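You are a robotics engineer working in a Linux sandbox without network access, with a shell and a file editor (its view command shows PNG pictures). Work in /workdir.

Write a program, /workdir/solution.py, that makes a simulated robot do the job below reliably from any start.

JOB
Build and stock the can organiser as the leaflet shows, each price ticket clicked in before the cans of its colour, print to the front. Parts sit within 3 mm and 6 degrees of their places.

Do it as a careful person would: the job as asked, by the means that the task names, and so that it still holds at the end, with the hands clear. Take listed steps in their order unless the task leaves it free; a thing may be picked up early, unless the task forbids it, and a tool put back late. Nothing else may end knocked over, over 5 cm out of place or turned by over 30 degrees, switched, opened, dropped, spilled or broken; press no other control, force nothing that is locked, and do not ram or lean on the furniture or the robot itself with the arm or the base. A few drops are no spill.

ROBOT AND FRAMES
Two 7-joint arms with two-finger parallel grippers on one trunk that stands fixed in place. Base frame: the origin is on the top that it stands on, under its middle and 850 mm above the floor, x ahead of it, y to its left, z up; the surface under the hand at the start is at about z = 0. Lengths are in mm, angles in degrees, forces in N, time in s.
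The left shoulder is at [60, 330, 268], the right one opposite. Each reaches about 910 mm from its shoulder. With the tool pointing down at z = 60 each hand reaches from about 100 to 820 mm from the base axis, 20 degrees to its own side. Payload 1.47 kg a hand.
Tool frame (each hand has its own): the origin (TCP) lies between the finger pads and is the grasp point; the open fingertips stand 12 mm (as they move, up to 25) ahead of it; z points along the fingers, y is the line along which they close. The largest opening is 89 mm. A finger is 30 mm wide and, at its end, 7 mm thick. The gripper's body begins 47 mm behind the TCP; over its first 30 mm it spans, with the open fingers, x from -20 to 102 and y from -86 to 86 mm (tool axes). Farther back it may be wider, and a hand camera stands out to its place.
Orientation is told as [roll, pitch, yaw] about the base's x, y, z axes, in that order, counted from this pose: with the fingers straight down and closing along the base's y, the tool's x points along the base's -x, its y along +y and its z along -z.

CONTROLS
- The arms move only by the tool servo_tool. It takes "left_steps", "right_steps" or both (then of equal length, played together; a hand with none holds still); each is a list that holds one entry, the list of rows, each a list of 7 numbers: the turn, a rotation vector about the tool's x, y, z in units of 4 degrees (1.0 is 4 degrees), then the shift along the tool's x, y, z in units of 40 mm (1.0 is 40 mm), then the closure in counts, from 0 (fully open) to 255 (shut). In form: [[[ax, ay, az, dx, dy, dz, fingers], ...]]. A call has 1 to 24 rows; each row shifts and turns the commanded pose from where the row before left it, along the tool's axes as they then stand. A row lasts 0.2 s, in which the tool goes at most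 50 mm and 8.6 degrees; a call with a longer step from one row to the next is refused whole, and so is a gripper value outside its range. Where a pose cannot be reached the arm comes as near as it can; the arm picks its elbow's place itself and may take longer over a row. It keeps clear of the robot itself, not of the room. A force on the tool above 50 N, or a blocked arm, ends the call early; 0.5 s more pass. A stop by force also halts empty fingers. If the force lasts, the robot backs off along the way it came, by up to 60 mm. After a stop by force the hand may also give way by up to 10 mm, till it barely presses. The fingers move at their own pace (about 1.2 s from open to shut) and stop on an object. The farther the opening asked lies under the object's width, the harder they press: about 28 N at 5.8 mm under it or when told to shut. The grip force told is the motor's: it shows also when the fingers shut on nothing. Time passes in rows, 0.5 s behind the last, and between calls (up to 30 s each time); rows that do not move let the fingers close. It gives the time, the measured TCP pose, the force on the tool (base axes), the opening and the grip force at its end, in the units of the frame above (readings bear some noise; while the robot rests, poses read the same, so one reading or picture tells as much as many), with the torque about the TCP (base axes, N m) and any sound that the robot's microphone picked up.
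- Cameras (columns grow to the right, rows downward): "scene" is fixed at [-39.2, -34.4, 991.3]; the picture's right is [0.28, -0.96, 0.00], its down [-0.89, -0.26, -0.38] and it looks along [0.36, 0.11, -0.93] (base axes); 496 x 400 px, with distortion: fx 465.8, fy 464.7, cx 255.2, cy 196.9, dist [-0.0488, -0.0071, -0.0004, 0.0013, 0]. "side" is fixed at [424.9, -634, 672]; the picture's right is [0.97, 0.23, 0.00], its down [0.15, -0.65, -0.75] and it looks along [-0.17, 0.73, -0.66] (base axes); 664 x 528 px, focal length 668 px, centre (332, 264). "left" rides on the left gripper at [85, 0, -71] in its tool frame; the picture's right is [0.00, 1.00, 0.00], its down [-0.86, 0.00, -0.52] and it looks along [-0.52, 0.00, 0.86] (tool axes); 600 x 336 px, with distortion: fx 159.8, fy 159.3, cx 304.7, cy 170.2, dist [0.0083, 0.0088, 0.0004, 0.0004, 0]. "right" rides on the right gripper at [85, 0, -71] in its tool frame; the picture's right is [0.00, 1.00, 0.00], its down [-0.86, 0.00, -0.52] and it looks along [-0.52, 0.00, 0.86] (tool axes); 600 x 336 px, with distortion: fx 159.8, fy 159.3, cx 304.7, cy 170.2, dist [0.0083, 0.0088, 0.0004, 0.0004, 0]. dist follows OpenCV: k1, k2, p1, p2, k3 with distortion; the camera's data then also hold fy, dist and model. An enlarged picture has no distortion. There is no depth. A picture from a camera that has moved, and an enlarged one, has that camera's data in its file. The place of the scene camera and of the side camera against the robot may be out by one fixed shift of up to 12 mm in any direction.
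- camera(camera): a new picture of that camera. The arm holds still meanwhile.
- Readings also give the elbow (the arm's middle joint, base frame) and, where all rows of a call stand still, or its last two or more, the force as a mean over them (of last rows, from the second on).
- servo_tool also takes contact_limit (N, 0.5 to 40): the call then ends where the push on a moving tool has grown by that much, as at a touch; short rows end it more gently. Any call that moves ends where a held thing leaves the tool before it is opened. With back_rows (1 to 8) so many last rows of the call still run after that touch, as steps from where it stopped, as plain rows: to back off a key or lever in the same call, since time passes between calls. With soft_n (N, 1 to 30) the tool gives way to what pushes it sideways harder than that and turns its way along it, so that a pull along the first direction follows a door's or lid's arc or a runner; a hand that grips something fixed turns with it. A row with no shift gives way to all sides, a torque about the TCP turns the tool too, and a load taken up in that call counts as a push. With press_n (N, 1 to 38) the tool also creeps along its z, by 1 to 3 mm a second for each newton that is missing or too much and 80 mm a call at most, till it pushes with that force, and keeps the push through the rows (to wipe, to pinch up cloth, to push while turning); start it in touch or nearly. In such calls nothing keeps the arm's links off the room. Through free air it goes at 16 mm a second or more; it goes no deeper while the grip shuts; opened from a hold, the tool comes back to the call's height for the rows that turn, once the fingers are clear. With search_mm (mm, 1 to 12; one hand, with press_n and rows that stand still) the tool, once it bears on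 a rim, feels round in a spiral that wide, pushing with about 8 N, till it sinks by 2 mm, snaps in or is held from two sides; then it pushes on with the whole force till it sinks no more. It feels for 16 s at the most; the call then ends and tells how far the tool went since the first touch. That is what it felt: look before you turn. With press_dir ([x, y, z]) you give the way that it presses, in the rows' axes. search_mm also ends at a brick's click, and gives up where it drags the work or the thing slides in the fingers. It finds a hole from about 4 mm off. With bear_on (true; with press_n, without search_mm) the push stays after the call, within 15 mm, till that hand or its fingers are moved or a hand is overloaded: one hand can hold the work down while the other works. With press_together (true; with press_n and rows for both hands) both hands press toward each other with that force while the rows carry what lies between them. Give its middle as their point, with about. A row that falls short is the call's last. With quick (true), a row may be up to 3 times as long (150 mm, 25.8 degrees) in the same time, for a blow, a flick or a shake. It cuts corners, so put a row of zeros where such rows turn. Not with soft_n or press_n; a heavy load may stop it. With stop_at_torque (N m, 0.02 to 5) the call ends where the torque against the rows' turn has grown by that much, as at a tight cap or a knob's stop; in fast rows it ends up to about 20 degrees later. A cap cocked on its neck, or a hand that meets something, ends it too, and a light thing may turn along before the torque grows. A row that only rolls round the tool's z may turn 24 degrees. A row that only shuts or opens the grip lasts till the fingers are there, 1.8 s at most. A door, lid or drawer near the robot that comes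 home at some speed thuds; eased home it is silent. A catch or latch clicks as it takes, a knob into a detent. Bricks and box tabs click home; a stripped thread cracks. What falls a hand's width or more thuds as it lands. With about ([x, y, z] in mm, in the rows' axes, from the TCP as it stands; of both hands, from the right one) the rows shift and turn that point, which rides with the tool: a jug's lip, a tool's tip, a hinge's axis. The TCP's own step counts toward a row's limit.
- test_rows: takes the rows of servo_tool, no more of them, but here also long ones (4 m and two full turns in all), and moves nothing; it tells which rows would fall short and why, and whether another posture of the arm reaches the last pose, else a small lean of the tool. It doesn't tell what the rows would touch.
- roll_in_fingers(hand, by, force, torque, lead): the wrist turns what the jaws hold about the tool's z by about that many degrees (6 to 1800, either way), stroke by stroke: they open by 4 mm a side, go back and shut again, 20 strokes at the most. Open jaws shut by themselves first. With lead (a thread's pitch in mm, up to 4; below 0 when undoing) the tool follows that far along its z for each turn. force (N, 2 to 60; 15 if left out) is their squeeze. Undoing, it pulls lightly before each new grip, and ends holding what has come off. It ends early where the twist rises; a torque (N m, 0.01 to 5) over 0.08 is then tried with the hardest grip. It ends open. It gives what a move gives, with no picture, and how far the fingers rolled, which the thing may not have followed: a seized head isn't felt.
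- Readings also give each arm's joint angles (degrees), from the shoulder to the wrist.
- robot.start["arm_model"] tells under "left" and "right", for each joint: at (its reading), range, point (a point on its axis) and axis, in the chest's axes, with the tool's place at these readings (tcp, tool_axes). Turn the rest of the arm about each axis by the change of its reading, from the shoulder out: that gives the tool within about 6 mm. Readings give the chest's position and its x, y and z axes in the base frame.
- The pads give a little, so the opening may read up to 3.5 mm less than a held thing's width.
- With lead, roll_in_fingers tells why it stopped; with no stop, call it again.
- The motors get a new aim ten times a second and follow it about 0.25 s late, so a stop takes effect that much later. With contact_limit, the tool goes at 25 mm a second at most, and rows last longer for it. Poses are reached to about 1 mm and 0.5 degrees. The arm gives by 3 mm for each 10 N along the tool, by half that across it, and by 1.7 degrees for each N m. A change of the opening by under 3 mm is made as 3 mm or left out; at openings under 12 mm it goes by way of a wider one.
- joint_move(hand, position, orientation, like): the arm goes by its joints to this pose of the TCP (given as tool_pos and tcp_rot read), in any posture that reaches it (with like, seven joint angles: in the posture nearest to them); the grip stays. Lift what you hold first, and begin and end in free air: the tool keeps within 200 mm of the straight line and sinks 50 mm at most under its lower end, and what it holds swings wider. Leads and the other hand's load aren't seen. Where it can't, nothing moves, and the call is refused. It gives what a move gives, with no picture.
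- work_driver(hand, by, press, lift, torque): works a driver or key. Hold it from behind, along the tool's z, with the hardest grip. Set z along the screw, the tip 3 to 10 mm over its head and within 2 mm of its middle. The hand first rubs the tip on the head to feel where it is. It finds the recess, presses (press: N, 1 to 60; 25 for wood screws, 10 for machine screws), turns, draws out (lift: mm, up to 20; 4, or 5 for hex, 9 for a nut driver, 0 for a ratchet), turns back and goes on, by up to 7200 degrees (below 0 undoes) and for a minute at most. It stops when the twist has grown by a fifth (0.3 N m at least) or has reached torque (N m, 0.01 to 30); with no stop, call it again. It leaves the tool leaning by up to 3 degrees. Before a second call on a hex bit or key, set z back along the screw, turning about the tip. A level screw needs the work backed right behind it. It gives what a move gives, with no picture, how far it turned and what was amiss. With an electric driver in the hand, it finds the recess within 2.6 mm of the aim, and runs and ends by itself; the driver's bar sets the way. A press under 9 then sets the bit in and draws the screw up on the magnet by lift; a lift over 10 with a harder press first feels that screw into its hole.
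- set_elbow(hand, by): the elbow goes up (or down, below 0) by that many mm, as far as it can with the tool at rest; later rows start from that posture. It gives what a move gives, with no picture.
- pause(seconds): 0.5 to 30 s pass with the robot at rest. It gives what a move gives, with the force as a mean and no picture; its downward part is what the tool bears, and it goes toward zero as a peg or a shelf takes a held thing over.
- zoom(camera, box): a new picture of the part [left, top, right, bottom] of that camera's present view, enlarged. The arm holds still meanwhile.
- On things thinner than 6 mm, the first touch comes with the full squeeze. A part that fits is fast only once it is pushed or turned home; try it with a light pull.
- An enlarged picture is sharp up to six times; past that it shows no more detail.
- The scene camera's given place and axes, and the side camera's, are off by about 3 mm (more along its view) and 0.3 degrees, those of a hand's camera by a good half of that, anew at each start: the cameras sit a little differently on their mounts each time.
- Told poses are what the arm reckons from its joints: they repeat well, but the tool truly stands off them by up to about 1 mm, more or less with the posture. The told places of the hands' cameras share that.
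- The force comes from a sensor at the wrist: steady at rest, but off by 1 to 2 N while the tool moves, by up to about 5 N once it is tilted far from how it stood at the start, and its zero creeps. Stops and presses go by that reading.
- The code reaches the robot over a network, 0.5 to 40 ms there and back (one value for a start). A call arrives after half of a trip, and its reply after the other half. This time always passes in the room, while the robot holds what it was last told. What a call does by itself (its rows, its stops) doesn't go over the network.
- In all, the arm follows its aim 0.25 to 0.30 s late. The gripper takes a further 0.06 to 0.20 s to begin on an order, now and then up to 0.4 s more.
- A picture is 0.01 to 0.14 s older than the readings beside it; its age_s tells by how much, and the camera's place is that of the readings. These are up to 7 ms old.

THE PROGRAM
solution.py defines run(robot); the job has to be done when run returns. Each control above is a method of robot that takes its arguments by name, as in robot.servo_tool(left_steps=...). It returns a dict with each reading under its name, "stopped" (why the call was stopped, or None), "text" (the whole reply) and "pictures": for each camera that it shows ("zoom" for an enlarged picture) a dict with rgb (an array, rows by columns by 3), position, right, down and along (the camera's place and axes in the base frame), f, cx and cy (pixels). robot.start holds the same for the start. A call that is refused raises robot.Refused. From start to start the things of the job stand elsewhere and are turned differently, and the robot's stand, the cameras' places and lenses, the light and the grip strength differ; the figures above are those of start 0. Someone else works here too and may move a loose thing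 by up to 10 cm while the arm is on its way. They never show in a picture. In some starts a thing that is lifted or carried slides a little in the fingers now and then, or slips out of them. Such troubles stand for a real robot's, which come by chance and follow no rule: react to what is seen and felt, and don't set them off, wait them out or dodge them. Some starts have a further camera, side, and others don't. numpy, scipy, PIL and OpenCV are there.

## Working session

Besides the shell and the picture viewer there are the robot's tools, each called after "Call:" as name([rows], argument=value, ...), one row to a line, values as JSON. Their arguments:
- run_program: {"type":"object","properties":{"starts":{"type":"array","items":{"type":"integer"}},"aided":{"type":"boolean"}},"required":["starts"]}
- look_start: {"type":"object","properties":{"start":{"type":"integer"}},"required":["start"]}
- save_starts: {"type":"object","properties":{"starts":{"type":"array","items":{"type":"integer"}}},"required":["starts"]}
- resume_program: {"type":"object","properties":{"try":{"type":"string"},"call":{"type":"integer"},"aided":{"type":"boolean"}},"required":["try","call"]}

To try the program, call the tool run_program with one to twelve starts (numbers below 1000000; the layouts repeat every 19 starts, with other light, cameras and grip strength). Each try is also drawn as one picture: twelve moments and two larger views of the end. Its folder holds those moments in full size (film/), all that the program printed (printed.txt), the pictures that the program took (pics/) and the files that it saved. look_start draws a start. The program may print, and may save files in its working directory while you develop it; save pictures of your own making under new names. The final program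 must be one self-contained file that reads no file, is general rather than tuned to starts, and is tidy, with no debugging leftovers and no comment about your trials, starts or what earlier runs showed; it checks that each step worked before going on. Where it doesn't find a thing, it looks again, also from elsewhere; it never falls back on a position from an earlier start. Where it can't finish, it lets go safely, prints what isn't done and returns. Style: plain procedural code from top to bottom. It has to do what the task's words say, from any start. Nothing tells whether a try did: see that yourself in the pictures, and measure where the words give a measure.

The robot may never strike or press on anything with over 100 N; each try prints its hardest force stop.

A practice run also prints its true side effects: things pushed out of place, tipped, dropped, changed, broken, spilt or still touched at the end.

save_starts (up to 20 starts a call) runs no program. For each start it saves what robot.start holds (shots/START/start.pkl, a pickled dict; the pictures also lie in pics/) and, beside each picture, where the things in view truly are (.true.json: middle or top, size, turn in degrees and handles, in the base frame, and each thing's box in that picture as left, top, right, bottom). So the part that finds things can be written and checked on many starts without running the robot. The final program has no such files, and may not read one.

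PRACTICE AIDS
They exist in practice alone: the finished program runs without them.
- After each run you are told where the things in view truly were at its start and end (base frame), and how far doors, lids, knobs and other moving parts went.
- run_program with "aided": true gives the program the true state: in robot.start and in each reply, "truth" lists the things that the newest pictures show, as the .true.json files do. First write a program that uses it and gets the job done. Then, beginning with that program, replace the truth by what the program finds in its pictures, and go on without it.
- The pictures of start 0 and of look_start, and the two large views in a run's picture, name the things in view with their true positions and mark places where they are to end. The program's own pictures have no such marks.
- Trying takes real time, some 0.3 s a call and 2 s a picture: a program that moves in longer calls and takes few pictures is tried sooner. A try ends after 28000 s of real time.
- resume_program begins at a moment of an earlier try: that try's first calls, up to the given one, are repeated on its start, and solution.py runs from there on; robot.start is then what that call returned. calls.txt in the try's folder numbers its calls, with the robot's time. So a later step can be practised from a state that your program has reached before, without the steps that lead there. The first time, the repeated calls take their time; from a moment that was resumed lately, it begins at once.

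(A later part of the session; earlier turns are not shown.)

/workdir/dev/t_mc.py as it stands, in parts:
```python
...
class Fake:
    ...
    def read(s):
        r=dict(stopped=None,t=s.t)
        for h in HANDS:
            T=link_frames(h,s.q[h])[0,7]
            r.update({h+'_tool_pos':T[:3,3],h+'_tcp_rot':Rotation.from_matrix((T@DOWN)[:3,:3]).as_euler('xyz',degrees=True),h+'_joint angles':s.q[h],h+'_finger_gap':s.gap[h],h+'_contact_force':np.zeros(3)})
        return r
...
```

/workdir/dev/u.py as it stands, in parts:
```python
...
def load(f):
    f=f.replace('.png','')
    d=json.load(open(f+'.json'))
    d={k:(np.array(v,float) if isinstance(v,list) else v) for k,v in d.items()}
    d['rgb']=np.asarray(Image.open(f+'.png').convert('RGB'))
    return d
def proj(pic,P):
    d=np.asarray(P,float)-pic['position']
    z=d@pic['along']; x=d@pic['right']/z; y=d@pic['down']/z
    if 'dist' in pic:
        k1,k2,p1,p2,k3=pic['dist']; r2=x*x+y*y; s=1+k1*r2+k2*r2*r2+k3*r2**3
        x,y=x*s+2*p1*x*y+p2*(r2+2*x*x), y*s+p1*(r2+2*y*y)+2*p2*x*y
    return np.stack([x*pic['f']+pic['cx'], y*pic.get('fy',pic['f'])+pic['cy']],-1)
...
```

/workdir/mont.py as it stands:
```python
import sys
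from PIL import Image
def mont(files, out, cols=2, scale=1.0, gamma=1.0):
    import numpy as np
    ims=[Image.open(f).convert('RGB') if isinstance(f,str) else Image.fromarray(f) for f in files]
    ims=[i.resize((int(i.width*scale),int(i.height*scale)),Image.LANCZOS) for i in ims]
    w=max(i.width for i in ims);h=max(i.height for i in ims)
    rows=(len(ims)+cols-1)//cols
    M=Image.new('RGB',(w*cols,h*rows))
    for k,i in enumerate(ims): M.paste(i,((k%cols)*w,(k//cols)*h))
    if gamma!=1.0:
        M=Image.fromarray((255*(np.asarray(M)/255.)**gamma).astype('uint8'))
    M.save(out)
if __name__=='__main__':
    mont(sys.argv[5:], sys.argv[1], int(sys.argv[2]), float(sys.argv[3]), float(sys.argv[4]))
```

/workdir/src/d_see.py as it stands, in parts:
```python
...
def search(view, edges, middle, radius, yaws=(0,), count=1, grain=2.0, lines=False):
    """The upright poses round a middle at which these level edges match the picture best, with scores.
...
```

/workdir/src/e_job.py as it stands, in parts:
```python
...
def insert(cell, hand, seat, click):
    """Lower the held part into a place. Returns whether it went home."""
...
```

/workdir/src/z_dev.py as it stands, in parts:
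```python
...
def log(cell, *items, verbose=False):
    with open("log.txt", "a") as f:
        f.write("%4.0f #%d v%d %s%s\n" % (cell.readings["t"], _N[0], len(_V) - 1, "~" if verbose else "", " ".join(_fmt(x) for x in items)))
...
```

```bash
cd /workdir && python3 - <<'E'
import glob,re
tot=0
for f in sorted(glob.glob('runs/0[2-4]*/log.txt')):
    kind=None;L=open(f,errors='ignore').read().splitlines()
    for i,l in enumerate(L):
        m=re.search(r' v\d+ (\d+) (tall stop|low stop|divider|can|ticket) ',l)
        if m: kind=m.group(2); last=i
        m=re.search(r' check <(\S+) (\S+) ([^|]+)\|',l)
        if m and kind!='can' and any('let go' in x for x in L[i-3:i]):
            tot+=1
            if abs(float(m.group(1)))>1.5:
                print(f[5:17],kind,'|',l.strip()[:70],'|',L[i-1].split('>')[-1][:30],'|',[re.sub(r'.* v\d+ +','',x)[:14] for x in L[last:i] if ' down ' in x or 'caught' in x or 'pressed' in x])
print(tot)
E
grep -aE "v(2[5-9]|3[0-3]) " runs/041_start122/log.txt | cut -c1-200
```

```text
020_start50/ tall stop | 168 #135 v32   check <-2.7 -0.1 0.0|179.9> -0.45 0.93 true d(-0.40 -0. |  164 #131 v31 ~  let go (-0.70 | ['down -0.11 0 (']
020_start51/ tall stop | 106 #92 v26   check <-2.8 -0.0 -0.0|-179.8> 0.07 0.89 true d(0.40 -0.2 |  102 #88 v25 ~  let go (-0.40  | ['down -0.28 0 (']
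020_start51/ ticket | 701 #515 v110   check <-1.6 0.5 0.0|-0.1> -0.29 1.0 true d(-3.7 25.4 9 |  697 #511 v109 ~  let go (6.3  | ['down 5.6 0 (1.', "pressed {'pres"]
022_start59/ low stop | 248 #188 v44   check <2.2 2.8 0.0|0.0> 0.09 1.0 true d(-1.8 -2.3 0.00) |  244 #184 v43 ~  let go (-4.1  | ['down 26.5 0 (-', 'caught False (', "pressed {'pres", 'caught True (-']
026_start11/ tall stop | 157 #138 v36   check <5.1 -0.4 0.0|0.2> 5.2 0.21 |  0.98 (5.2 0.30) 0.21 true d(- | ['down 0.19 0 (-']
026_start14/ tall stop | 288 #206 v53   check <-9.3 0.2 0.0|-179.9> 9.3 0.06 |  0.98 (9.3 0.15) 0.06 true d(- | ['down -5.8 0 (0']
026_start14/ tall stop | 349 #242 v57   check <6.3 -3.6 0.0|-179.6> 7.4 0.54 |  0.91 (7.2 0.70) 0.54 true d(- | ['down 36.3 0 (-', 'caught False (', "pressed {'pres", 'caught False (', 'down 4.8 5 (-0', "pressed {'pres"]
027_start11/ tall stop | 153 #138 v36   check <3.8 -0.2 0.0|-0.1> 3.8 0.53 |  0.96 (3.8 0.54) 0.53 true d(- | ['down 0.30 0 (-']
028_start103 tall stop | 145 #124 v32   check <5.5 -1.1 0.0|0.3> 5.6 0.29 |  0.98 (5.7 0.43) 0.29  | ['down 0.00 0 (0']
028_start103 divider | 398 #308 v64   check <-4.3 0.3 0.1|-0.1> 4.3 0.16 |  1.0 (2.6 0.22) 0.16  | ['down 0.21 0 (-']
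028_start103 divider | 414 #322 v67   check <-4.5 0.5 0.0|0.2> 4.5 0.19 |  0.97 (3.3 0.19) 0.19  | ['down 0.21 0 (-']
028_start106 tall stop | 138 #119 v29   check <5.6 0.0 0.0|-0.1> 5.6 0.56 |  0.92 (5.6 0.58) 0.56  | ['down -0.10 0 (']
029_start112 tall stop | 143 #114 v27   check <3.1 -0.2 0.0|0.1> 3.1 0.44 |  0.98 (3.1 0.44) 0.44  | ['down 0.20 0 (-']
029_start112 divider | 360 #268 v51   check <-2.2 0.5 0.0|-0.2> 2.3 0.33 |  0.80 (2.0 0.16) 0.33  | ['down -0.20 0 (']
029_start117 tall stop | 151 #119 v28   check <5.9 -0.6 0.0|0.1> 5.9 0.58 |  0.92 (5.9 0.59) 0.58  | ['down 0.00 0 (-']
029_start126 tall stop | 106 #90 v23   check <-2.5 0.2 0.0|179.8> 2.5 0.08 |  0.98 (2.5 0.24) 0.08  | ['down -0.10 0 (']
029_start127 tall stop | 126 #104 v28   check <-3.6 0.6 0.0|-179.8> 3.7 0.07 |  0.95 (3.7 0.20) 0.07  | ['down -0.10 0 (']
029_start127 tall stop | 153 #122 v31   check <3.5 0.6 0.0|-179.5> 3.5 1.1 |  0.94 (3.5 1.2) 1.1  | ['down 0.20 0 (-']
030_start136 divider | 343 #263 v49   check <-2.1 0.5 0.0|-0.2> 2.1 0.06 |  0.95 (2.3 0.21) 0.36  | ['down -0.01 0 (']
031_start222 tall stop | 122 #102 v27   check <-3.1 0.2 0.0|180.0> 3.1 0.68 |  0.92 (3.1 0.35) 0.35  | ['down -0.40 0 (']
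031_start225 tall stop | 122 #104 v28   check <-3.5 0.6 0.0|-179.8> 3.6 0.83 |  0.98 (3.6 0.23) 0.16  | ['down -0.20 0 (']
032_start12/ tall stop | 112 #94 v25   check <-3.0 0.4 0.0|-179.8> 3.0 0.06 |  0.96 (3.0 0.32) 0.24 true d(2 | ['down -0.20 0 (']
032_start12/ divider | 1138 #638 v141   check <-4.0 -0.2 0.0|-0.2> 4.0 -0.72 |  0.80 (4.0 0.55) 0.53 true d(2 | ['down 10.3 0 (0', 'caught False (', "pressed {'pres", 'caught False (', 'down 10.4 5 (0', 'caught False (', "pressed {'pres", 'caught True (-']
033_start12/ tall stop | 133 #111 v28   check <-3.2 0.6 0.0|-179.7> 3.3 0.57 |  0.92 (3.3 0.25) 0.02 true d(3 | ['down -0.50 0 (']
034_start1/l tall stop | 129 #112 v31   check <-3.8 0.2 0.0|-0.6> 3.8 -0.73 |  0.92 (3.8 0.93) 0.75 true d(- | ['down -0.10 0 (']
034_start13/ low stop | 670 #406 v78   check <-10.6 -1.5 0.0|-179.7> 10.7 -1.4 |  0.67 (10.7 0.27) 0.07 true d( | ['down 9.3 0 (0.', 'caught False (', "pressed {'pres", 'caught True (-']
034_start17/ tall stop | 162 #140 v35   check <6.0 -0.1 0.0|0.1> 6.0 0.31 |  0.98 (6.0 0.35) 0.35 true d(- | ['down -0.21 0 (']
035_start1/l tall stop | 447 #306 v65   check <2.9 -0.5 0.0|-179.9> 2.9 0.74 |  0.97 (2.9 0.92) 0.91 true d(0 | ['down 1.8 0 (-0']
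037_start12/ tall stop | 103 #94 v25   check <-2.8 0.2 0.0|-179.6> 2.9 1.5 |  0.94 (2.8 1.1) 0.99 true d(2. | ['down -0.10 0 (']
037_start12/ low stop | 261 #215 v49   check <5.6 -1.9 0.3|179.5> 5.6 0.94 |  0.91 (4.2 1.8) 2.1 true d(-5. | ['down 0.30 0 (0']
037_start6/l tall stop | 141 #127 v33   check <5.6 -0.5 0.0|-0.5> 5.6 0.47 |  0.92 (5.6 0.86) 0.71 true d(1 | ['down 0.00 0 (-']
038_start312 divider | 282 #220 v44   check <-1.7 -0.5 0.0|-0.4> 1.9 -0.80 |  1.0 (1.8 0.54) 0.34  | ['down 10.1 0 (0', 'caught False (', "pressed {'pres"]
038_start313 low stop | 311 #199 v34   check <1.6 0.8 0.0|-0.4> 1.7 0.59 |  1.0 (1.8 0.47) 0.30  | ['down 8.0 0 (0.', 'caught False (', "pressed {'pres", 'caught True (0']
039_start311 low stop | 305 #229 v47   check <3.1 0.8 0.0|-0.1> 3.2 0.80 |  1.0 (3.2 0.07) 0.00  | ['down 8.1 0 (-0', 'caught False (', "pressed {'pres", 'caught True (-']
041_start108 tall stop | 279 #200 v39   check <-3.2 0.0 0.0|-179.8> 3.2 -0.25 |  0.94 (3.2 0.31) 0.21  | ['down -0.10 0 (']
041_start109 tall stop | 133 #105 v27   check <-4.0 0.2 0.1|-0.4> 4.0 0.27 |  0.84 (4.0 0.41) 0.08  | ['down 19.8 0 (0', 'caught False (', "pressed {'pres", 'caught True (3']
041_start111 tall stop | 112 #102 v27   check <-2.6 0.3 0.0|-179.8> 2.6 -0.59 |  0.98 (2.6 0.67) 0.65  | ['down 0.30 0 (-']
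041_start122 tall stop | 164 #124 v27   check <5.4 -0.7 0.0|0.2> 5.4 -0.31 |  0.98 (5.4 0.37) 0.33  | ['down -0.10 0 (']
041_start123 low stop | 249 #171 v36   check <2.4 0.1 0.0|0.3> 2.4 0.05 |  1.0 (2.4 0.33) 0.10  | ['down 7.8 0 (0.', 'caught False (', "pressed {'pres", 'caught True (-']
1762
 145 #111 v25 ~  carrier (0.14 0.00) 0.93
 145 #111 v25   seen <249.9 435.2 16.0|-90.1> 1.0 (0.11 0.03) 0.02 
 149 #113 v25 ~  reached 0.50 (0.30 0.40 0.30)
 150 #114 v25 ~  grip 4.0 (0.20 0.40 0.30)
 150 #114 v25 ~  grip 4.0 (0.20 0.40 0.30)
 155 #118 v26 ~  base <255.6 258.9 18.0|2.8> moved (0.40 0.00) 0.87
 155 #118 v26   load 
 160 #120 v26   down -0.10 0 (0.00 0.00 0.80) ()
 160 #120 v26 ~  let go (0.00 0.00 0.80)
 164 #124 v27   seen <313.8 322.4 18.0|-87.0> 0.98 (5.4 0.37) 0.33 
 164 #124 v27   check <5.4 -0.7 0.0|0.2> 5.4 -0.31
 164 #124 v27 3 low stop green left lean 15 cost 11.3  None
 171 #129 v28 ~  carrier (0.43 0.08) 1.0
 171 #129 v28   seen <205.1 578.5 16.0|-90.1> 1.0 (0.17 0.19) 0.18 
 175 #131 v28 ~  reached 0.44 (1.0 -0.20 0.50)
 176 #132 v28 ~  grip 4.0 (0.40 0.10 0.60)
 176 #132 v28 ~  grip 4.0 (0.40 0.10 0.60)
 182 #137 v29 ~  base <255.7 259.1 18.0|2.8> moved (0.23 0.01) 0.93
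 182 #137 v29   load 
 187 #139 v29   down -0.30 0 (0.80 -0.10 1.2) ()
 187 #139 v29 ~  let go (0.80 -0.10 1.2)
 191 #143 v30   seen <205.0 190.7 18.0|-87.1> 1.0 (0.27 0.07) 0.07 
 191 #143 v30   check <-0.3 -0.0 0.0|0.0> 0.26 0.03
 191 #143 v30    slide 0 inf
 191 #143 v30    slide 25 inf
 191 #143 v30    slide -25 inf
 191 #143 v30    slide 45 inf
 191 #143 v30    slide -45 inf
 191 #143 v30    slide 70 23.2
 197 #147 v31   seen <318.7 262.6 18.2|-86.9> 0.94 (1.2 1.5) 0.73 
 201 #149 v31 ~  reached -0.68 (0.20 0.20 -0.10)
 203 #150 v31 ~  grip 4.0 (-2.4 -0.30 0.70)
 203 #150 v31 ~  grip 4.0 (-2.4 -0.30 0.70)
 212 #152 v31   slid (72.5 0.00 -0.10) (-9.1 -0.50 3.4)
 214 #153 v31 ~  let go (2.1 -0.30 0.30)
 219 #157 v32 ~  base <327.2 259.6 18.0|2.8> moved (1.0 0.04) 0.85
 220 #159 v33   seen <388.8 262.9 18.1|-87.1> 0.93 (1.4 4.8) 5.5 
 220 #159 v33   check <-0.3 -0.3 0.1|0.1> 4.0 -7.5
 220 #159 v33 RIGHTING 0
 228 #163 v33   pushed (11.3 0.15 -0.50) (0.10 0.00 0.10)
```

```bash
cd /workdir && grep -a -B1 -A2 "search_mm" runs/03[2-9]*/log.txt runs/04*/log.txt | sed -e 's/runs.//; s/.log.txt//; s/{.press_n.: 12, .search_mm.: 4}//; s/servo_tool stopped in row 2//' | cut -c1-150 | grep -av "^--" | head -90
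```

```text
032_start0- 251 #190 v42 ~STOP  (right hand): it sank and bears again, or is held from two sides; the commanded pose is now t
032_start0: 251 #190 v42    pressed  (350.9 120.4 91.0) (-1.0 0.50 1.0) ()
032_start0- 251 #190 v42 ~  let go (-1.0 0.50 1.0)
032_start0- 255 #194 v43   seen <348.8 124.1 18.0|-89.4> 0.86 (0.64 0.94) 0.91 true d(-0.30 -0.10 0.50) yaw 0 tilt 1
032_start0-1011 #614 v124   caught False (7.7 -0.60 0.90) (-0.60 1.2 -0.10)
032_start0:1030 #616 v124    pressed  (202.3 48.0 95.2) (-1.8 -1.0 10.2) ()
032_start0-1032 #618 v124   caught True (1.8 1.5 -1.9) (-0.70 0.90 1.1)
032_start0-1035 #620 v124    pressed {'press_n': 14} (202.3 45.1 94.5) (-3.1 -1.3 14.9) ()
032_start0-1052 #634 v126   caught False (6.5 0.70 -0.60) (-0.60 1.3 -0.10)
032_start0:1070 #636 v126    pressed  (195.1 56.4 95.4) (-2.5 0.80 8.5) ()
032_start0-1073 #638 v126   caught False (6.9 0.90 -1.2) (-1.2 1.0 6.1)
032_start0-1077 #642 v126   down 35.7 5 (-1.1 1.0 0.10) ()
032_start0-1080 #644 v126   caught False (7.3 -0.30 0.80) (-0.90 1.1 -0.30)
032_start0:1100 #646 v126    pressed  (199.2 46.1 65.3) (-2.9 0.70 7.8) ()
032_start0-1102 #648 v126   caught False (6.8 2.6 -1.5) (-1.1 1.0 -0.50)
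032_start0-1108 #652 v126   down 4.6 -5 (-0.60 1.6 0.60) ()
032_start0-1285 #751 v143   caught False (7.2 -0.50 0.00) (-0.10 0.90 -0.10)
032_start0:1303 #753 v143    pressed  (201.5 120.2 74.6) (1.7 1.5 5.8) ()
032_start0-1306 #755 v143   caught False (5.2 1.7 -2.5) (-1.4 0.20 4.1)
032_start0-1311 #759 v143   down 13.9 5 (-0.20 1.2 1.2) ()
032_start0-1314 #761 v143   caught False (7.4 -1.2 -0.10) (-0.10 0.60 0.10)
032_start0:1332 #763 v143    pressed  (199.9 117.5 73.9) (1.0 2.7 6.7) ()
032_start0-1334 #765 v143   caught True (1.5 0.70 -2.5) (0.10 0.70 0.70)
032_start0-1336 #767 v143    pressed {'press_n': 14} (200.8 116.6 73.8) (-0.30 2.6 11.8) ()
032_start12-1083 #619 v140   caught False (-2.1 6.2 0.20) (0.30 -0.20 -0.70)
032_start12:1102 #621 v140    pressed  (203.5 210.9 79.6) (-0.60 -0.70 7.5) ()
032_start12-1104 #623 v140   caught False (-0.10 4.2 -2.5) (0.30 -2.3 5.9)
032_start12-1110 #627 v140   down 10.4 5 (0.20 -0.10 0.30) ()
032_start12-1113 #629 v140   caught False (-2.0 6.5 0.30) (0.30 -0.30 -0.60)
032_start12:1131 #631 v140    pressed  (203.1 213.1 79.4) (-0.30 -1.8 8.9) ()
032_start12-1133 #633 v140   caught True (-0.30 -0.50 -2.2) (0.10 -0.30 0.20)
032_start12-1134 #634 v140 ~  let go (0.20 -0.40 0.20)
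032_start15- 590 #395 v70 ~STOP  (left hand): it sank and bears again, or is held from two sides; the commanded pose is now th
032_start15: 590 #395 v70    pressed  (363.3 163.5 69.0) (-0.10 1.1 0.60) ()
032_start15- 590 #395 v70 ~  let go (-0.10 1.1 0.60)
032_start15- 593 #399 v71   seen <363.6 163.1 18.0|-1.0> 1.0 (0.28 0.20) 0.16 true d(-0.60 -0.10 0.50) yaw 0 tilt 0
032_start15- 844 #550 v93 ~STOP  (left hand): it sank and bears again, or is held from two sides; the commanded pose is now th
032_start15: 844 #550 v93    pressed  (365.4 363.2 68.8) (1.0 -0.80 0.50) ()
032_start15- 844 #550 v93 ~  let go (1.0 -0.80 0.50)
032_start15- 848 #554 v94   seen <366.8 362.1 18.0|179.0> 1.0 (0.87 0.44) 0.44 true d(-0.80 0.00 0.50) yaw 0 tilt 0
032_start4- 102 #84 v24 ~STOP  (left hand): it sank and bears again, or is held from two sides; the commanded pose is now th
032_start4: 102 #84 v24    pressed  (321.0 265.8 88.6) (-0.40 0.10 0.80) ()
032_start4- 102 #84 v24 ~  let go (-0.40 0.10 0.80)
032_start4- 106 #88 v25   seen <322.2 264.8 18.0|-88.3> 1.0 (0.07 0.20) 0.20 true d(-1.0 1.2 0.50) yaw 0 tilt 0
032_start4- 933 #566 v114 ~STOP  (left hand): it sank and bears again, or is held from two sides; the commanded pose is now th
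032_start4: 933 #566 v114    pressed  (272.6 329.1 53.9) (-0.80 1.3 0.30) ()
032_start4- 933 #566 v114 ~  let go (-0.80 1.3 0.30)
032_start4- 937 #570 v115   seen <272.9 326.0 18.0|-88.5> 1.0 (0.17 0.17) 0.17 true d(0.10 2.0 -0.00) yaw 0 tilt 0
032_start4- 966 #592 v118 ~STOP  (left hand): it sank and bears again, or is held from two sides; the commanded pose is now th
032_start4: 966 #592 v118    pressed  (339.2 164.5 69.1) (-0.70 1.2 -0.20) ()
032_start4- 966 #592 v118 ~  let go (-0.70 1.2 -0.20)
032_start4- 970 #596 v119   seen <339.5 163.4 18.0|-178.7> 1.0 (0.77 0.39) 0.30 true d(-0.50 1.5 0.50) yaw 0 tilt 0
032_start7- 555 #386 v68 ~STOP  (left hand): it sank and bears again, or is held from two sides; the commanded pose is now th
032_start7: 555 #386 v68    pressed  (320.9 136.4 69.5) (-0.20 0.50 0.40) ()
032_start7- 555 #386 v68 ~  let go (-0.20 0.50 0.40)
032_start7- 558 #390 v69   seen <321.9 135.9 18.0|-177.1> 1.0 (0.56 0.28) 0.28 true d(0.10 0.00 0.50) yaw 0 tilt 0
033_start0- 521 #391 v77   caught False (6.5 -0.70 0.00) (-0.20 0.90 -0.40)
033_start0: 540 #393 v77    pressed  (293.3 24.9 67.7) (5.7 4.1 9.0) ()
033_start0- 542 #395 v77   caught True (-0.30 -0.10 -2.5) (0.60 1.1 0.00)
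033_start0- 544 #396 v77 ~  let go (1.0 1.8 0.50)
033_start12- 904 #600 v108 ~STOP  (right hand): it sank and bears again, or is held from two sides; the commanded pose is now t
033_start12: 904 #600 v108    pressed  (310.4 141.7 55.5) (1.2 1.2 -0.20) (snap)
033_start12- 904 #600 v108 ~  let go (1.2 1.2 -0.20)
033_start12- 908 #604 v109   seen <312.2 141.9 18.0|5.6> 1.0 (0.15 0.91) 0.89 true d(-2.2 27.0 5.0) yaw 0 tilt 0
033_start15- 332 #253 v49   caught False (6.6 0.40 0.90) (0.00 1.1 0.20)
033_start15: 351 #255 v49    pressed  (364.0 163.6 67.1) (3.3 5.8 9.5) ()
033_start15- 353 #257 v49   caught True (-0.10 0.00 -2.5) (-1.2 4.1 3.6)
033_start15- 355 #259 v49 ~  let go (-2.1 3.7 6.5)
033_start15- 598 #405 v70 ~STOP  (left hand): it sank and bears again, or is held from two sides; the commanded pose is now th
033_start15: 598 #405 v70    pressed  (364.7 362.9 67.6) (0.30 0.70 0.30) ()
033_start15- 598 #405 v70 ~  let go (0.30 0.70 0.30)
033_start15- 602 #409 v71   seen <366.5 362.7 18.0|-0.5> 1.0 (0.29 0.07) 0.01 true d(-0.50 -0.70 0.50) yaw 0 tilt 0
033_start4- 591 #382 v72 ~STOP  (left hand): it sank and bears again, or is held from two sides; the commanded pose is now th
033_start4: 591 #382 v72    pressed  (270.3 329.0 54.9) (-0.20 0.20 0.50) ()
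033_start4- 591 #382 v72 ~  let go (-0.20 0.20 0.50)
033_start4- 595 #386 v73   seen <270.6 325.9 18.0|-88.2> 0.98 (0.21 0.26) 0.09 true d(0.40 2.1 -0.00) yaw 0 tilt 0
033_start4- 758 #483 v86 ~STOP  (right hand): it sank and bears again, or is held from two sides; the commanded pose is now t
033_start4: 758 #483 v86    pressed  (293.6 230.3 69.2) (0.80 -0.10 0.70) ()
033_start4- 758 #483 v86 ~  let go (0.80 -0.10 0.70)
033_start4- 762 #487 v87   seen <335.2 230.9 18.0|-178.3> 1.0 (0.86 0.33) 0.29 true d(-0.20 0.20 0.50) yaw 0 tilt 0
033_start4- 851 #553 v98 ~STOP  (left hand): it sank and bears again, or is held from two sides; the commanded pose is now th
033_start4: 851 #553 v98    pressed  (243.7 194.2 60.5) (0.00 0.10 0.10) (snap)
033_start4- 851 #553 v98 ~  let go (0.00 0.10 0.10)
033_start4- 855 #557 v99   seen <248.0 193.1 18.0|-88.6> 1.0 (0.29 0.27) 0.17 true d(27.0 3.9 5.0) yaw 0 tilt 0
033_start7- 852 #585 v104 ~STOP  (left hand): it sank and bears again, or is held from two sides; the commanded pose is now th
033_start7: 852 #585 v104    pressed  (229.0 164.7 59.5) (0.10 0.30 0.20) (snap)
033_start7- 852 #585 v104 ~  let go (0.10 0.30 0.20)
033_start7- 856 #589 v105   seen <232.9 165.0 18.0|-87.1> 0.81 (0.52 0.73) 0.70 true d(25.2 1.0 5.0) yaw 0 tilt 0
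034_start0- 101 #94 v28   caught False (7.4 -1.0 -0.30) (-0.50 0.00 -0.50)
034_start0: 120 #96 v28    pressed  (349.7 54.8 87.4) (-2.9 -0.20 9.3) ()
```

```bash
cd /workdir && awk '$1>=835 && $1<1010' runs/041_start113/log.txt | cut -c1-200 | head -70; python3 -c "
import sys,glob; sys.path.insert(0,'dev')
import mont
mont.mont([sorted(glob.glob('runs/041_start%d/film/*.png'%k))[-1] for k in (113,109,123,122,110,102)],'v/a.png',3,0.9,0.8)
"
```

```text
 835 #568 v99 HANDED OVER True
 839 #571 v99 NO DELIVERY <379.8 -205.8 16.0|-3.0>
 843 #573 v99   load 
 852 #576 v99   down 1.8 (0.00 -0.10 -0.50) ()
 852 #576 v99 ~  let go (0.00 -0.10 -0.50)
 855 #578 v99 13 can orange right lean 0 cost 6.9  None
 859 #582 v100   seen <380.1 -204.1 16.0|-21.0> 0.44 (1.7 18.0) 0.00 
 859 #582 v100 13 can orange right lean 0 cost 3.1  None
 862 #585 v101   seen <380.4 -204.6 16.0|-21.0> 0.44 (0.58 0.00) 0.00 
 866 #587 v101 ~  reached 0.10 (0.20 0.00 -0.40)
 867 #588 v101 ~  grip 52.4 (0.40 0.30 -0.20)
 868 #589 v101 ~  grip 52.4 (0.40 0.40 -0.30)
 876 #595 v102 ~  base <232.3 44.7 18.0|-103.0> moved (0.47 0.40) 0.75
 876 #595 v102   load 
 884 #598 v102   down -0.10 (0.40 1.1 -2.6) ()
 884 #598 v102 ~  let go (0.40 1.1 -2.6)
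 888 #602 v103   seen <237.3 67.4 18.0|-103.0> 0.55 (0.50 0.02) 0.00 
 888 #602 v103   check <0.4 -0.3 0.0|0.0> 0.50 -0.32
 888 #602 v103 14 can blue right lean 0 cost 49.1  None
 893 #606 v104   seen <190.2 -23.0 0.0|-85.0> 0.51 (2.0 85.0) 0.00 
 897 #608 v104 ~  reached 5.9 (0.10 -0.40 0.50)
 897 #608 v104 GRIP FAILED 5.9 <190.7 -22.0 112.9|82.3> 63.9
 899 #609 v104 LOST can blue <190.2 -23.0 0.0|-85.0> (190.2 -23.0 55.5) ()
 913 #621 v108 ~can spotted <185.7 -21.5 0.0|0.0> 0.33 (blue blue blue black)
 913 #621 v108 ~can spotted <193.2 -23.0 0.0|0.0> 0.45 (blue blue blue black)
 913 #621 v108 14 can blue left lean -30 cost 70.1  None
 926 #629 v109   seen None 0.20 False False 
 926 #629 v109 LOST can blue <193.2 -23.0 0.0|0.0> None ()
 950 #648 v114 ~can spotted <190.2 -29.0 0.0|0.0> 0.37 (blue blue blue black)
 950 #648 v114 ~can spotted <185.7 -30.5 16.0|0.0> 0.22 (blue blue blue black)
 950 #648 v114 ~can spotted <194.7 -23.0 0.0|0.0> 0.43 (blue blue blue black)
 950 #648 v114 14 can blue left lean -30 cost 71.2  None
 962 #655 v115   seen None 0.20 False False 
 962 #655 v115 LOST can blue <194.7 -23.0 0.0|0.0> None ()
 986 #674 v120 ~can spotted <188.7 -26.0 0.0|0.0> 0.44 (blue blue blue black)
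 986 #674 v120 ~can spotted <184.2 -26.0 16.0|0.0> 0.22 (blue black blue black)
 986 #674 v120 ~can spotted <194.7 -23.0 0.0|0.0> 0.42 (blue blue blue black)
 986 #674 v120 14 can blue right lean 0 cost 47.2  None
 993 #677 v121   seen None 0.24 False False 
 993 #677 v121 LOST can blue <188.7 -26.0 0.0|0.0> None ()
```

View /workdir/v/a.png

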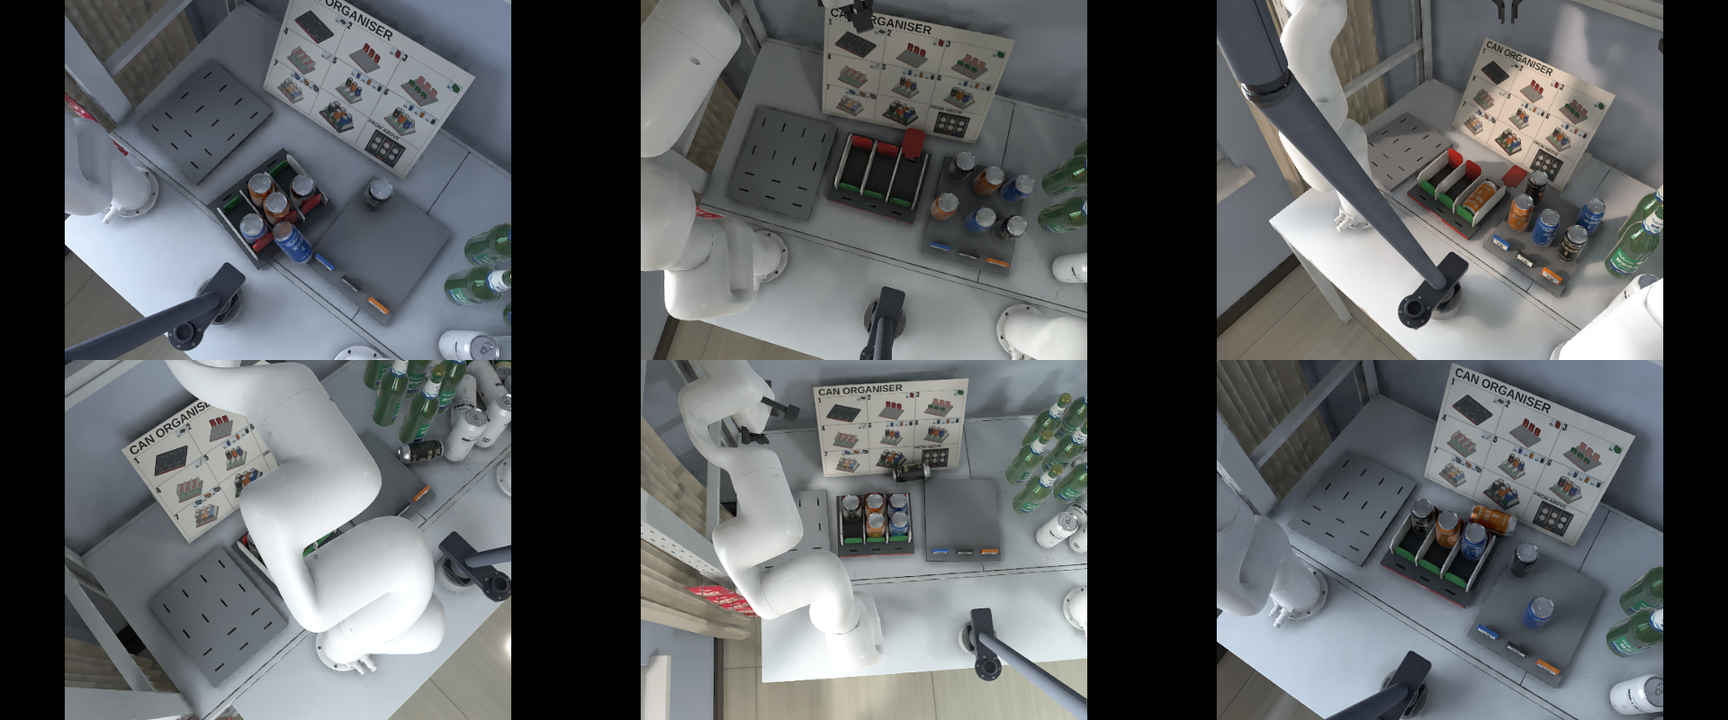

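```bash
cd /workdir && cp -r src src_bak_041 && cat /tmp/ed.py; sed -n 1,110p src/a_model.py; grep -n "^def " src/a_model.py
```

```text
import re
def sub(path, old, new):
    s=open(path).read(); assert s.count(old)==1,(path,old,s.count(old)); open(path,'w').write(s.replace(old,new))
A,B,C,D,E=['/workdir/src/'+n for n in ('a_model.py','b_plan.py','c_move.py','d_see.py','e_job.py')]
"""Build and stock the can organiser.

The hand cameras find the rack, the base, the cans and the tickets by fitting their outlines. Then the
leaflet's steps are done in order: each part is measured, gripped, carried, put in by feel and checked.
Parts that slip out are looked for and picked up again; parts that lean or stand aside are righted.

Lengths are in mm and angles in degrees. A pose is a 4 x 4 matrix in the robot's base frame.
A part's own frame lies in the middle of its body's lower face, x along its width and z up.
"""
from functools import lru_cache
from itertools import islice, product
from types import SimpleNamespace

import cv2
import numpy as np
from scipy.ndimage import gaussian_filter
from scipy.optimize import least_squares
from scipy.spatial.distance import cdist
from scipy.spatial.transform import Rotation

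HANDS = ("left", "right")
PLATES = ("tall stop", "low stop", "divider")

# Width, thickness and height of each body, the cut at its top corners, and where its tabs are.
SIZES = {"tall stop": (52, 4, 75), "low stop": (52, 4, 40), "divider": (140, 4, 55),
         "ticket": (47.8, 7.4, 30), "can": (53, 53, 111)}
CORNER_CUTS = {"tall stop": 8, "low stop": 8, "divider": 15, "ticket": 1}
TABS = {"tall stop": (0,), "low stop": (0,), "divider": (-40, 40), "ticket": (0,), "can": ()}
TAB_WIDTH, TAB_DEPTH = 24, 10
SLOT_SIZE = (24.6, 4.6)
# A ticket's label: corners. A can's rim: radii. Its pull tab: size and middle.
LABEL = np.array([(-20.1, -3.7, 2.8), (-20.1, -3.7, 23.4), (20.1, -3.7, 23.4), (20.1, -3.7, 2.8)])
RIM_RADII = (21, 21.4, 21.8, 22.2, 22.6)
PULL_TAB = ((13.4, 24), (0, -6.2, 108.7))
# Height and radius of a can's foot and heel, of its sleeve's hem, shoulder and neck, and of its rim.
CAN_RINGS = ((0, 19), (12, 26.5), (17.5, 26.5), (95, 26.5), (104.5, 22.8), (111, 22.3))
# Weights on red, green and blue that make a thing of each colour stand out from grey.
TINTS = {"red": (1, -0.5, -0.5), "green": (-0.7, 1, -0.3), "blue": (-0.8, 0, 0.8),
         "orange": (0.7, 0, -0.7), "white": (0.33, 0.33, 0.33), "black": (-0.33, -0.33, -0.33)}

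# The organiser's base: x runs from its front edge to the back, y to the left.
BASE_SIZE = (190, 226, 18)
LANES = {"black": 66, "orange": 0, "blue": -66}
TOLERANCE = 3
# The leaflet's steps in order: kind of part, colour, and x, y and yaw of its place on the base.
LEAFLET = (
    [("tall stop", "red", 62, y, -90) for y in (0, -66, 66)]
    + [("low stop", "green", -54, y, -90) for y in (-66, 0, 66)]
    + [("divider", "white", 8, y, 0) for y in (-99, -33, 33, 99)]
    + [("can", colour, 31.5, LANES[colour], 0) for colour in ("orange", "blue", "black")]
    + [("can", colour, -23.6, LANES[colour], 0) for colour in ("orange", "blue", "black")]
    + [("ticket", colour, -80, LANES[colour], -90) for colour in ("blue", "orange", "black")])

# The rack that the plates come in, and the tray with the cans and tickets.
CARRIER_TOP = 16
CARRIER_SIZE = (262, 222)
TRAY_FROM_RACK = (-10, -514, 0)
RACK_SLOTS = ([("tall stop", "red", -58, y, -90) for y in (-72, 0, 72)]
              + [("low stop", "green", -103, y, -90) for y in (-72, 0, 72)]
              + [("divider", "white", 47, y, 0) for y in (-84, -28, 28, 84)])
TICKET_ROW, TICKET_PITCH = -100, 72

# Furniture and goods to keep clear of, as two corners of a box, counted from the rack's middle.
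KEEP_OUT = [
    ((-148, 183, 0), (400, 253, 1000)),      # side frame of the shelf
    ((-198, 173, 0), (-143, 273, 180)),      # packets that hang on it
    ((-800, 305, 0), (400, 400, 1000)),      # curtain
    ((322, -1200, 0), (420, 253, 1000)),     # back rail and wall
    ((-5, -1200, 0), (182, -665, 280)),      # bottles
    ((182, -1200, 0), (330, -730, 280)),
    ((-125, -1200, 0), (0, -725, 135)),      # other cans
    ((147, -505, 0), (330, 0, 60)),          # the leaning leaflet, in steps
    ((175, -505, 0), (330, 0, 130)),
    ((210, -505, 0), (330, 0, 200)),
    ((245, -505, 0), (330, 0, 275))]
# Room to leave to the furniture and to the idle arm: as wanted, and at the least.
MARGINS = ((15, 22), (3, 18))
# The links feel nothing, so they keep this much farther from the furniture than the hand.
LINK_BERTH = 8

# The arms: shoulder, step from each joint to the next, joint ranges, and capsules round the links
# of the left arm (link, two ends in that link's frame, radius). The right arm is its mirror image.
SHOULDERS = {"left": (60, 330, 268), "right": (60, -330, 268)}
JOINT_STEPS = [(0, 0, 0), (0, 0, 0), (0, 0, 293), (52.5, 0, 0), (-77.5, 0, 342.5), (0, 0, 0),
               (-76, 0, 97)]
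TOOL_LENGTH = 149.9
JOINT_LOW = np.array([-170, -110, -150, 15, -130, -60, -171])
JOINT_HIGH = np.array([170, 110, 150, 176, 130, 150, 171])
# A posture in which the arm is at ease, and how far each joint may be from it where the hands meet.
EASY_JOINTS = np.array([35, -5, -15, 110, 0, 70, 0])
EASY_SPAN = np.array([75, 45, 80, 48, 100, 52, 160])
LINK_CAPSULES = [
    (0, (0, 0, -100), (0, 0, 0), 50), (0, (0, 10, 0), (0, -50, 0), 50),
    (1, (0, -85, 0), (0, -85, 90), 52), (1, (0, -85, 100), (0, 0, 130), 50),
    (1, (0, 0, 130), (0, 0, 200), 48),
    (2, (0, 0, -93), (52, 0, 0), 48), (2, (52, 0, 0), (52, 30, 0), 48), (2, (30, -8, 8), (30, -8, 8), 60),
    (3, (0, 75, 0), (-67, 70, 57), 48), (3, (-77, 70, 67), (-77, 0, 77), 46),
    (3, (-77, 0, 77), (-77, 0, 177), 46),
    (4, (0, 0, -165), (0, 55, -75), 40), (4, (0, 55, -75), (0, 70, 0), 34),
    (5, (0, 40, 0), (0, -10, 0), 40), (5, (0, 0, 0), (-76, 0, 5), 42),
    (5, (-76, 0, -5), (-76, 0, 95), 42)]

# The grippers.
FULL_GAP, GAP_PER_COUNT, SHUT = 88.7, 0.348, 255
FINGER_WIDTH = 30
# How far a held part may have slid down in the fingers.
SAG = 20


# ---------------------------------------------------------------------------------------------
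113:def shift(x=0.0, y=0.0, z=0.0):
119:def turn(axis, degrees):
125:def upright(x, y, z, yaw=0.0):
129:def nudge(values):
136:def inverse(pose):
140:def transform(pose, points):
146:def yaw_of(pose):
150:def wrapped(degrees):
154:def unit(vectors):
158:def tilt_of(pose):
162:def levelled(pose):
166:def apart(a, b):
178:def link_frames(hand, joints):
194:def follow(hand, joints, goals, rounds):
217:def in_range(joints):
221:def solve_arm(hand, seeds, goals):
229:def postures(hand, goal, count=28):
247:def ball_row(start, end, radius, spacing):
252:def link_balls(hand, frames, links=range(6)):
261:def fingertip(gap):
267:def tool_balls(gap):
287:def body_balls(gap):
292:def profile(kind):
303:def load_balls(kind, in_hand):
314:def block(pose, size, radius=0.0, berth=0.0):
322:def box(low, high, berth=0.0):
327:def part_block(part, spread=0.0):
333:def stand_blocks():
343:def furniture_blocks(cell, margin=0):
348:def obstacles(cell, without=None, spread=0.0):
357:def is_over(carrier, point):
361:def gaps(blocks, centres, radii):
376:def tool_gaps(blocks, poses, balls):
380:def arm_gaps(blocks, hand, joints, idle, load=()):
395:def arm_as_balls(cell, hand, joints):
```

```bash
cd /workdir && sed -n 250,401p src/a_model.py; ls shots | tr '\n' ' '; ls shots/1 shots/1/pics; python3 -c "
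import json
t=json.load(open('shots/1/pics/000_scene.true.json'))
t=t['things'] if isinstance(t,dict) else t
for x in t:
    if 'leaf' in str(x).lower() or 'rack' in str(x).lower() or 'sheet' in str(x).lower(): print(x)
print([x['name'] for x in t])
"
```

```text
def link_balls(hand, frames, links=range(6)):
    """Centres and radii of the balls round these links, for each posture."""
    mirror = (1, 1 if hand == "left" else -1, 1)
    rows = [(link, ball_row(start, end, radius, 40))
            for link, start, end, radius in LINK_CAPSULES if link in links]
    centres = [transform(frames[:, link], balls[:, :3] * mirror) for link, balls in rows]
    return np.concatenate(centres, 1), np.concatenate([balls[:, 3] for _, balls in rows])


def fingertip(gap):
    """How far the fingertips stand ahead of the TCP at this opening."""
    return 24.5 - 12.5 * (max(gap - 25, 0) / 64) ** 2


@lru_cache(None)
def tool_balls(gap):
    """Balls round the gripper and its camera, in the tool's frame."""
    tip, half = fingertip(gap), gap / 2
    rows = [ball_row((0, -34, -66), (0, 34, -66), 19, 17),
            ball_row((0, -26, -90), (0, 26, -90), 27, 26),
            ball_row((0, -14, -120), (0, 14, -120), 38, 28),
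            ball_row((0, 0, -150), (0, 0, -200), 42, 50),
            ball_row((-42, 0, -93), (-42, 0, -106), 16, 13),
            ball_row((40, 0, -100), (78, 0, -88), 14, 19),
            ball_row((88, 0, -78), (97, 0, -84), 17, 10)]
    for side in (-1, 1):
        pad, rib = side * (half + 3.3), side * (half + 8.5)
        for z in (tip - 3.3, tip - 13, tip - 24):
            rows.append(ball_row((-12.7, pad, z), (12.7, pad, z), 3.3, 6.5))
        for z in (tip - 11, tip - 22):
            rows.append(ball_row((-5, rib, z), (5, rib, z), 4, 10))
        rows.append(ball_row((0, side * (half + 8), -24), (0, side * (34 + 0.43 * gap), -45), 15, 14))
    return np.concatenate(rows)


def body_balls(gap):
    """Balls round the gripper and its camera, without the fingers."""
    return tool_balls(gap)[tool_balls(gap)[:, 3] > 10]


def profile(kind):
    """The corners round the face of a plate or ticket, with its tabs."""
    half, height, cut = SIZES[kind][0] / 2, SIZES[kind][2], CORNER_CUTS[kind]
    corners = [(half, 0), (half, height - cut), (half - cut, height),
               (cut - half, height), (-half, height - cut), (-half, 0)]
    for tab in TABS[kind]:
        left, right = tab - TAB_WIDTH / 2, tab + TAB_WIDTH / 2
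        corners += [(left, 0), (left, -TAB_DEPTH), (right, -TAB_DEPTH), (right, 0)]
    return np.insert(np.array(corners, float), 1, 0, axis=1)


def load_balls(kind, in_hand):
    """Balls round a held part, in the tool's frame."""
    if kind == "can":
        foot = [(20 * np.cos(angle), 20 * np.sin(angle), 6, 6.5) for angle in np.radians(range(0, 360, 45))]
        balls = np.r_[foot, ball_row((0, 0, 27), (0, 0, 105), 26.5, 27)] - (0, 0, SAG, 0)
    else:
        end, low = SIZES[kind][0] / 2 - 4, 4 - TAB_DEPTH - SAG
        balls = np.r_[ball_row((-end, 0, low), (end, 0, low), 4, 15), np.insert(profile(kind)[:6], 3, 2, axis=1)]
    return np.c_[transform(in_hand, balls[:, :3]), balls[:, 3]]


def block(pose, size, radius=0.0, berth=0.0):
    """An obstacle that stands on a pose, with rounded upright edges and a wider berth for the arm's links."""
    half = np.array(size, float) / 2
    centre = pose @ shift(z=half[2])
    return SimpleNamespace(inward=inverse(centre), half=half - (radius, radius, 0), radius=radius, berth=berth,
                           middle=centre[:3, 3], extent=np.abs(centre[:3, :3]) @ half)


def box(low, high, berth=0.0):
    middle = np.add(low, high) / 2
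    return block(shift(middle[0], middle[1], low[2]), np.subtract(high, low), berth=berth)


def part_block(part, spread=0.0):
    width, thickness, height = SIZES[part.kind]
    radius = spread + (width / 2 if part.kind == "can" else 0)
    return block(part.pose, (width + 2 * spread, thickness + 2 * spread, height), radius)


def stand_blocks():
    """The table top, the camera mast with its foot, and the arms' pedestals with the room kept round them."""
    found = [box((-900, -1500, -100), (1200, 1500, 0)),
             box((-110, -28, 0), (65, 28, 105)), block(shift(), (92, 92, 95), 46),
             block(shift(12, -4, 100) @ turn("y", -15.3), (70, 70, 900), 35)]
    for x, y, _ in SHOULDERS.values():
        found += [block(shift(x, y), (150, 150, 168), 75), block(shift(x, y), (170, 170, 30), 85)]
    return found


def furniture_blocks(cell, margin=0):
    return [box(cell.anchor + low - margin, cell.anchor + high + margin, LINK_BERTH)
            for low, high in KEEP_OUT if cell.anchor is not None]


def obstacles(cell, without=None, spread=0.0):
    """The robot's stand, the furniture and the things of the job, as far as they are known."""
    found = stand_blocks() + furniture_blocks(cell, cell.margins[0])
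    found += [block(pose, (*CARRIER_SIZE, CARRIER_TOP - 2)) for pose in cell.carriers.values()]
    if cell.base is not None:
        found.append(block(cell.base @ shift(z=-BASE_SIZE[2]), BASE_SIZE))
    return found + [part_block(part, spread) for part in cell.parts if part is not without]


def is_over(carrier, point):
    return (np.abs(transform(inverse(carrier), [point])[0, :2]) < np.divide(CARRIER_SIZE, 2)).all()


def gaps(blocks, centres, radii):
    """For each set of balls, its gap to each of the obstacles, up to 60 mm."""
    found = np.full((len(centres), len(blocks)), 60.0)
    low, high = (centres - radii[:, None]).min((0, 1)), (centres + radii[:, None]).max((0, 1))
    for i, item in enumerate(blocks):
        if (np.abs(np.clip(item.middle, low, high) - item.middle) - item.extent).max() > 60:
            continue
        x, y, z = (np.abs(transform(item.inward, centres.reshape(-1, 3))) - item.half).T
        flat = (np.sqrt(np.maximum(x, 0) ** 2 + np.maximum(y, 0) ** 2)
                + np.minimum(np.maximum(x, y), 0) - item.radius)
        gap = np.sqrt(np.maximum(flat, 0) ** 2 + np.maximum(z, 0) ** 2) + np.minimum(np.maximum(flat, z), 0)
        found[:, i] = np.minimum((gap.reshape(len(centres), -1) - radii).min(1), 60)
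    return found


def tool_gaps(blocks, poses, balls):
    return gaps(blocks, transform(poses, balls[:, :3]), balls[:, 3])


def arm_gaps(blocks, hand, joints, idle, load=()):
    """For each posture, the arm's gaps to the obstacles, and with its load to its shoulder and the idle arm."""
    frames = link_frames(hand, joints)
    centres, radii = link_balls(hand, frames, range(1, 6))
    body = np.array([*body_balls(50), *load])
    whole = np.concatenate([centres, transform(frames[:, 7], body[:, :3])], 1)
    sizes = np.r_[radii, body[:, 3]]
    other_arm = (cdist(whole.reshape(-1, 3), idle[:, :3]) - idle[:, 3]).min(1).reshape(len(whole), -1)
    shoulder, shoulder_radii = link_balls(hand, frames, (0, 1))
    wrist = len(link_balls(hand, frames[:1], (1, 2, 3))[1]) + 2
    own = np.linalg.norm(whole[:, wrist:, None] - shoulder[:, None], axis=3) - shoulder_radii
    return np.c_[gaps(blocks, centres, radii) - [item.berth for item in blocks],
                 (own.min(2) - sizes[wrist:]).min(1) - 10, (other_arm - sizes).min(1)]


def arm_as_balls(cell, hand, joints):
    """An idle arm as balls, with the room that the robot keeps round it."""
    frames = link_frames(hand, joints)
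    centres, radii = link_balls(hand, frames)
    balls = body_balls(FULL_GAP)
    centres = np.r_[centres[0], transform(frames[0, 7], balls[:, :3])]
    return np.c_[centres, np.r_[radii, balls[:, 3]] + cell.margins[1]]
0 1 10 11 12 13 14 15 16 17 18 2 3 4 5 6 7 8 9 shots/1:
pics
start.pkl

shots/1/pics:
000_left.json
000_left.png
000_left.true.json
000_right.json
000_right.png
000_right.true.json
000_scene.json
000_scene.png
000_scene.true.json
000_side.json
000_side.png
000_side.true.json
['organiser base', 'lane divider', 'lane divider', 'lane divider', 'lane divider', 'low stop', 'low stop', 'low stop', 'tall stop', 'tall stop', 'tall stop', 'stout can', 'stout can', 'pale ale can', 'pale ale can', 'pilsner can']
```

```bash
cd /workdir && cat dev/u.py | head -30; cat > dev/leaf.py <<'E'
from dev.rp import *
tiles=[]
for s in range(19):
    p=load(f'shots/{s}/pics/000_scene.png'); T=[]
    for c in ('scene','left','right','side'):
        f=f'shots/{s}/pics/000_{c}.true.json'
        if os.path.exists(f):
            t=json.load(open(f)); T+=t['things'] if isinstance(t,dict) else t
    d=np.unique([x['centre'] for x in T if x['name']=='lane divider'],axis=0)
    a=np.r_[d.mean(0)[:2]-(47,0),0]
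    print(s,len(d),a)
    xs=np.arange(380,100,-2.);ys=np.arange(60,-620,-2.)
    P=np.stack([*np.meshgrid(xs,ys,indexing='ij'),np.zeros((len(xs),len(ys)))],-1)+a
    R=np.array([p['right'],p['down'],p['along']]);q=(P-p['position'])@R.T
    K=np.array([[p['f'],0,p['cx']],[0,p.get('fy',p['f']),p['cy']],[0,0,1]])
    uv=cv2.projectPoints(q.reshape(-1,3),np.zeros(3),np.zeros(3),K,np.array(p.get('dist',[0]*5),float))[0].reshape(len(xs),len(ys),2).astype('f4')
    im=cv2.remap(p['rgb'],uv[...,0],uv[...,1],cv2.INTER_CUBIC)
    im=(255*(im/255.)**.7).astype('u1')
    for x,col in ((147,(255,0,0)),(200,(0,255,0))): im[int((380-x)/2),::4]=col
    for y in (0,-505): im[::4,int((60-y)/2)]=(255,0,0)
    cv2.putText(im,str(s),(2,14),0,.5,(255,255,0)); tiles.append(im)
tiles.append(0*im)
from PIL import Image
Image.fromarray(np.vstack([np.hstack(tiles[i:i+4]) for i in range(0,20,4)])).save('v/a.png')
E
python3 dev/leaf.py
```

```text
import numpy as np, json, cv2
from PIL import Image
def load(f):
    f=f.replace('.png','')
    d=json.load(open(f+'.json'))
    d={k:(np.array(v,float) if isinstance(v,list) else v) for k,v in d.items()}
    d['rgb']=np.asarray(Image.open(f+'.png').convert('RGB'))
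    return d
def proj(pic,P):
    d=np.asarray(P,float)-pic['position']
    z=d@pic['along']; x=d@pic['right']/z; y=d@pic['down']/z
    if 'dist' in pic:
        k1,k2,p1,p2,k3=pic['dist']; r2=x*x+y*y; s=1+k1*r2+k2*r2*r2+k3*r2**3
        x,y=x*s+2*p1*x*y+p2*(r2+2*x*x), y*s+p1*(r2+2*y*y)+2*p2*x*y
    return np.stack([x*pic['f']+pic['cx'], y*pic.get('fy',pic['f'])+pic['cy']],-1)
def ortho(pic,o,a,b,ar,br,res):
    A,B=np.meshgrid(np.arange(ar[0],ar[1],res),np.arange(br[0],br[1],res))
    P=np.array(o,float)+A[...,None]*np.array(a,float)+B[...,None]*np.array(b,float)
    uv=proj(pic,P).astype('f4')
    return cv2.remap(pic['rgb'],uv[...,0],uv[...,1],cv2.INTER_LINEAR)
def grid(im,ar,br,res,step=10,gamma=0.6):
    im=(255*(im/255.)**gamma).astype('u1').copy(); ov=im.copy()
    for v in range(int(np.ceil(ar[0]/step))*step,int(ar[1]),step):
        x=int(round((v-ar[0])/res)); cv2.line(ov,(x,0),(x,im.shape[0]),(255,255,0),1)
    for v in range(int(np.ceil(br[0]/step))*step,int(br[1]),step):
        y=int(round((v-br[0])/res)); cv2.line(ov,(0,y),(im.shape[1],y),(255,255,0),1)
    im=cv2.addWeighted(im,0.72,ov,0.28,0)
    for v in range(int(np.ceil(ar[0]/step))*step,int(ar[1]),step):
        if v%(2*step)==0: cv2.putText(im,str(v),(int((v-ar[0])/res)-8,12),0,0.38,(255,0,0),1)
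    for v in range(int(np.ceil(br[0]/step))*step,int(br[1]),step):
0 4 [308. 307.   0.]
1 4 [295.5 306.    0. ]
2 4 [311.5 310.    0. ]
3 4 [294. 513.   0.]
4 4 [308. 507.   0.]
5 4 [357.5 360.    0. ]
6 4 [364.5 516.    0. ]
7 4 [314.25 363.     0.  ]
8 4 [308. 507.   0.]
9 4 [296.25 403.     0.  ]
10 4 [308. 457.   0.]
11 4 [341.25 355.     0.  ]
12 4 [302. 464.   0.]
13 4 [308. 507.   0.]
14 4 [308. 357.   0.]
15 4 [351. 513.   0.]
16 4 [308. 507.   0.]
17 4 [308. 507.   0.]
18 4 [308.5  310.75   0.  ]
```

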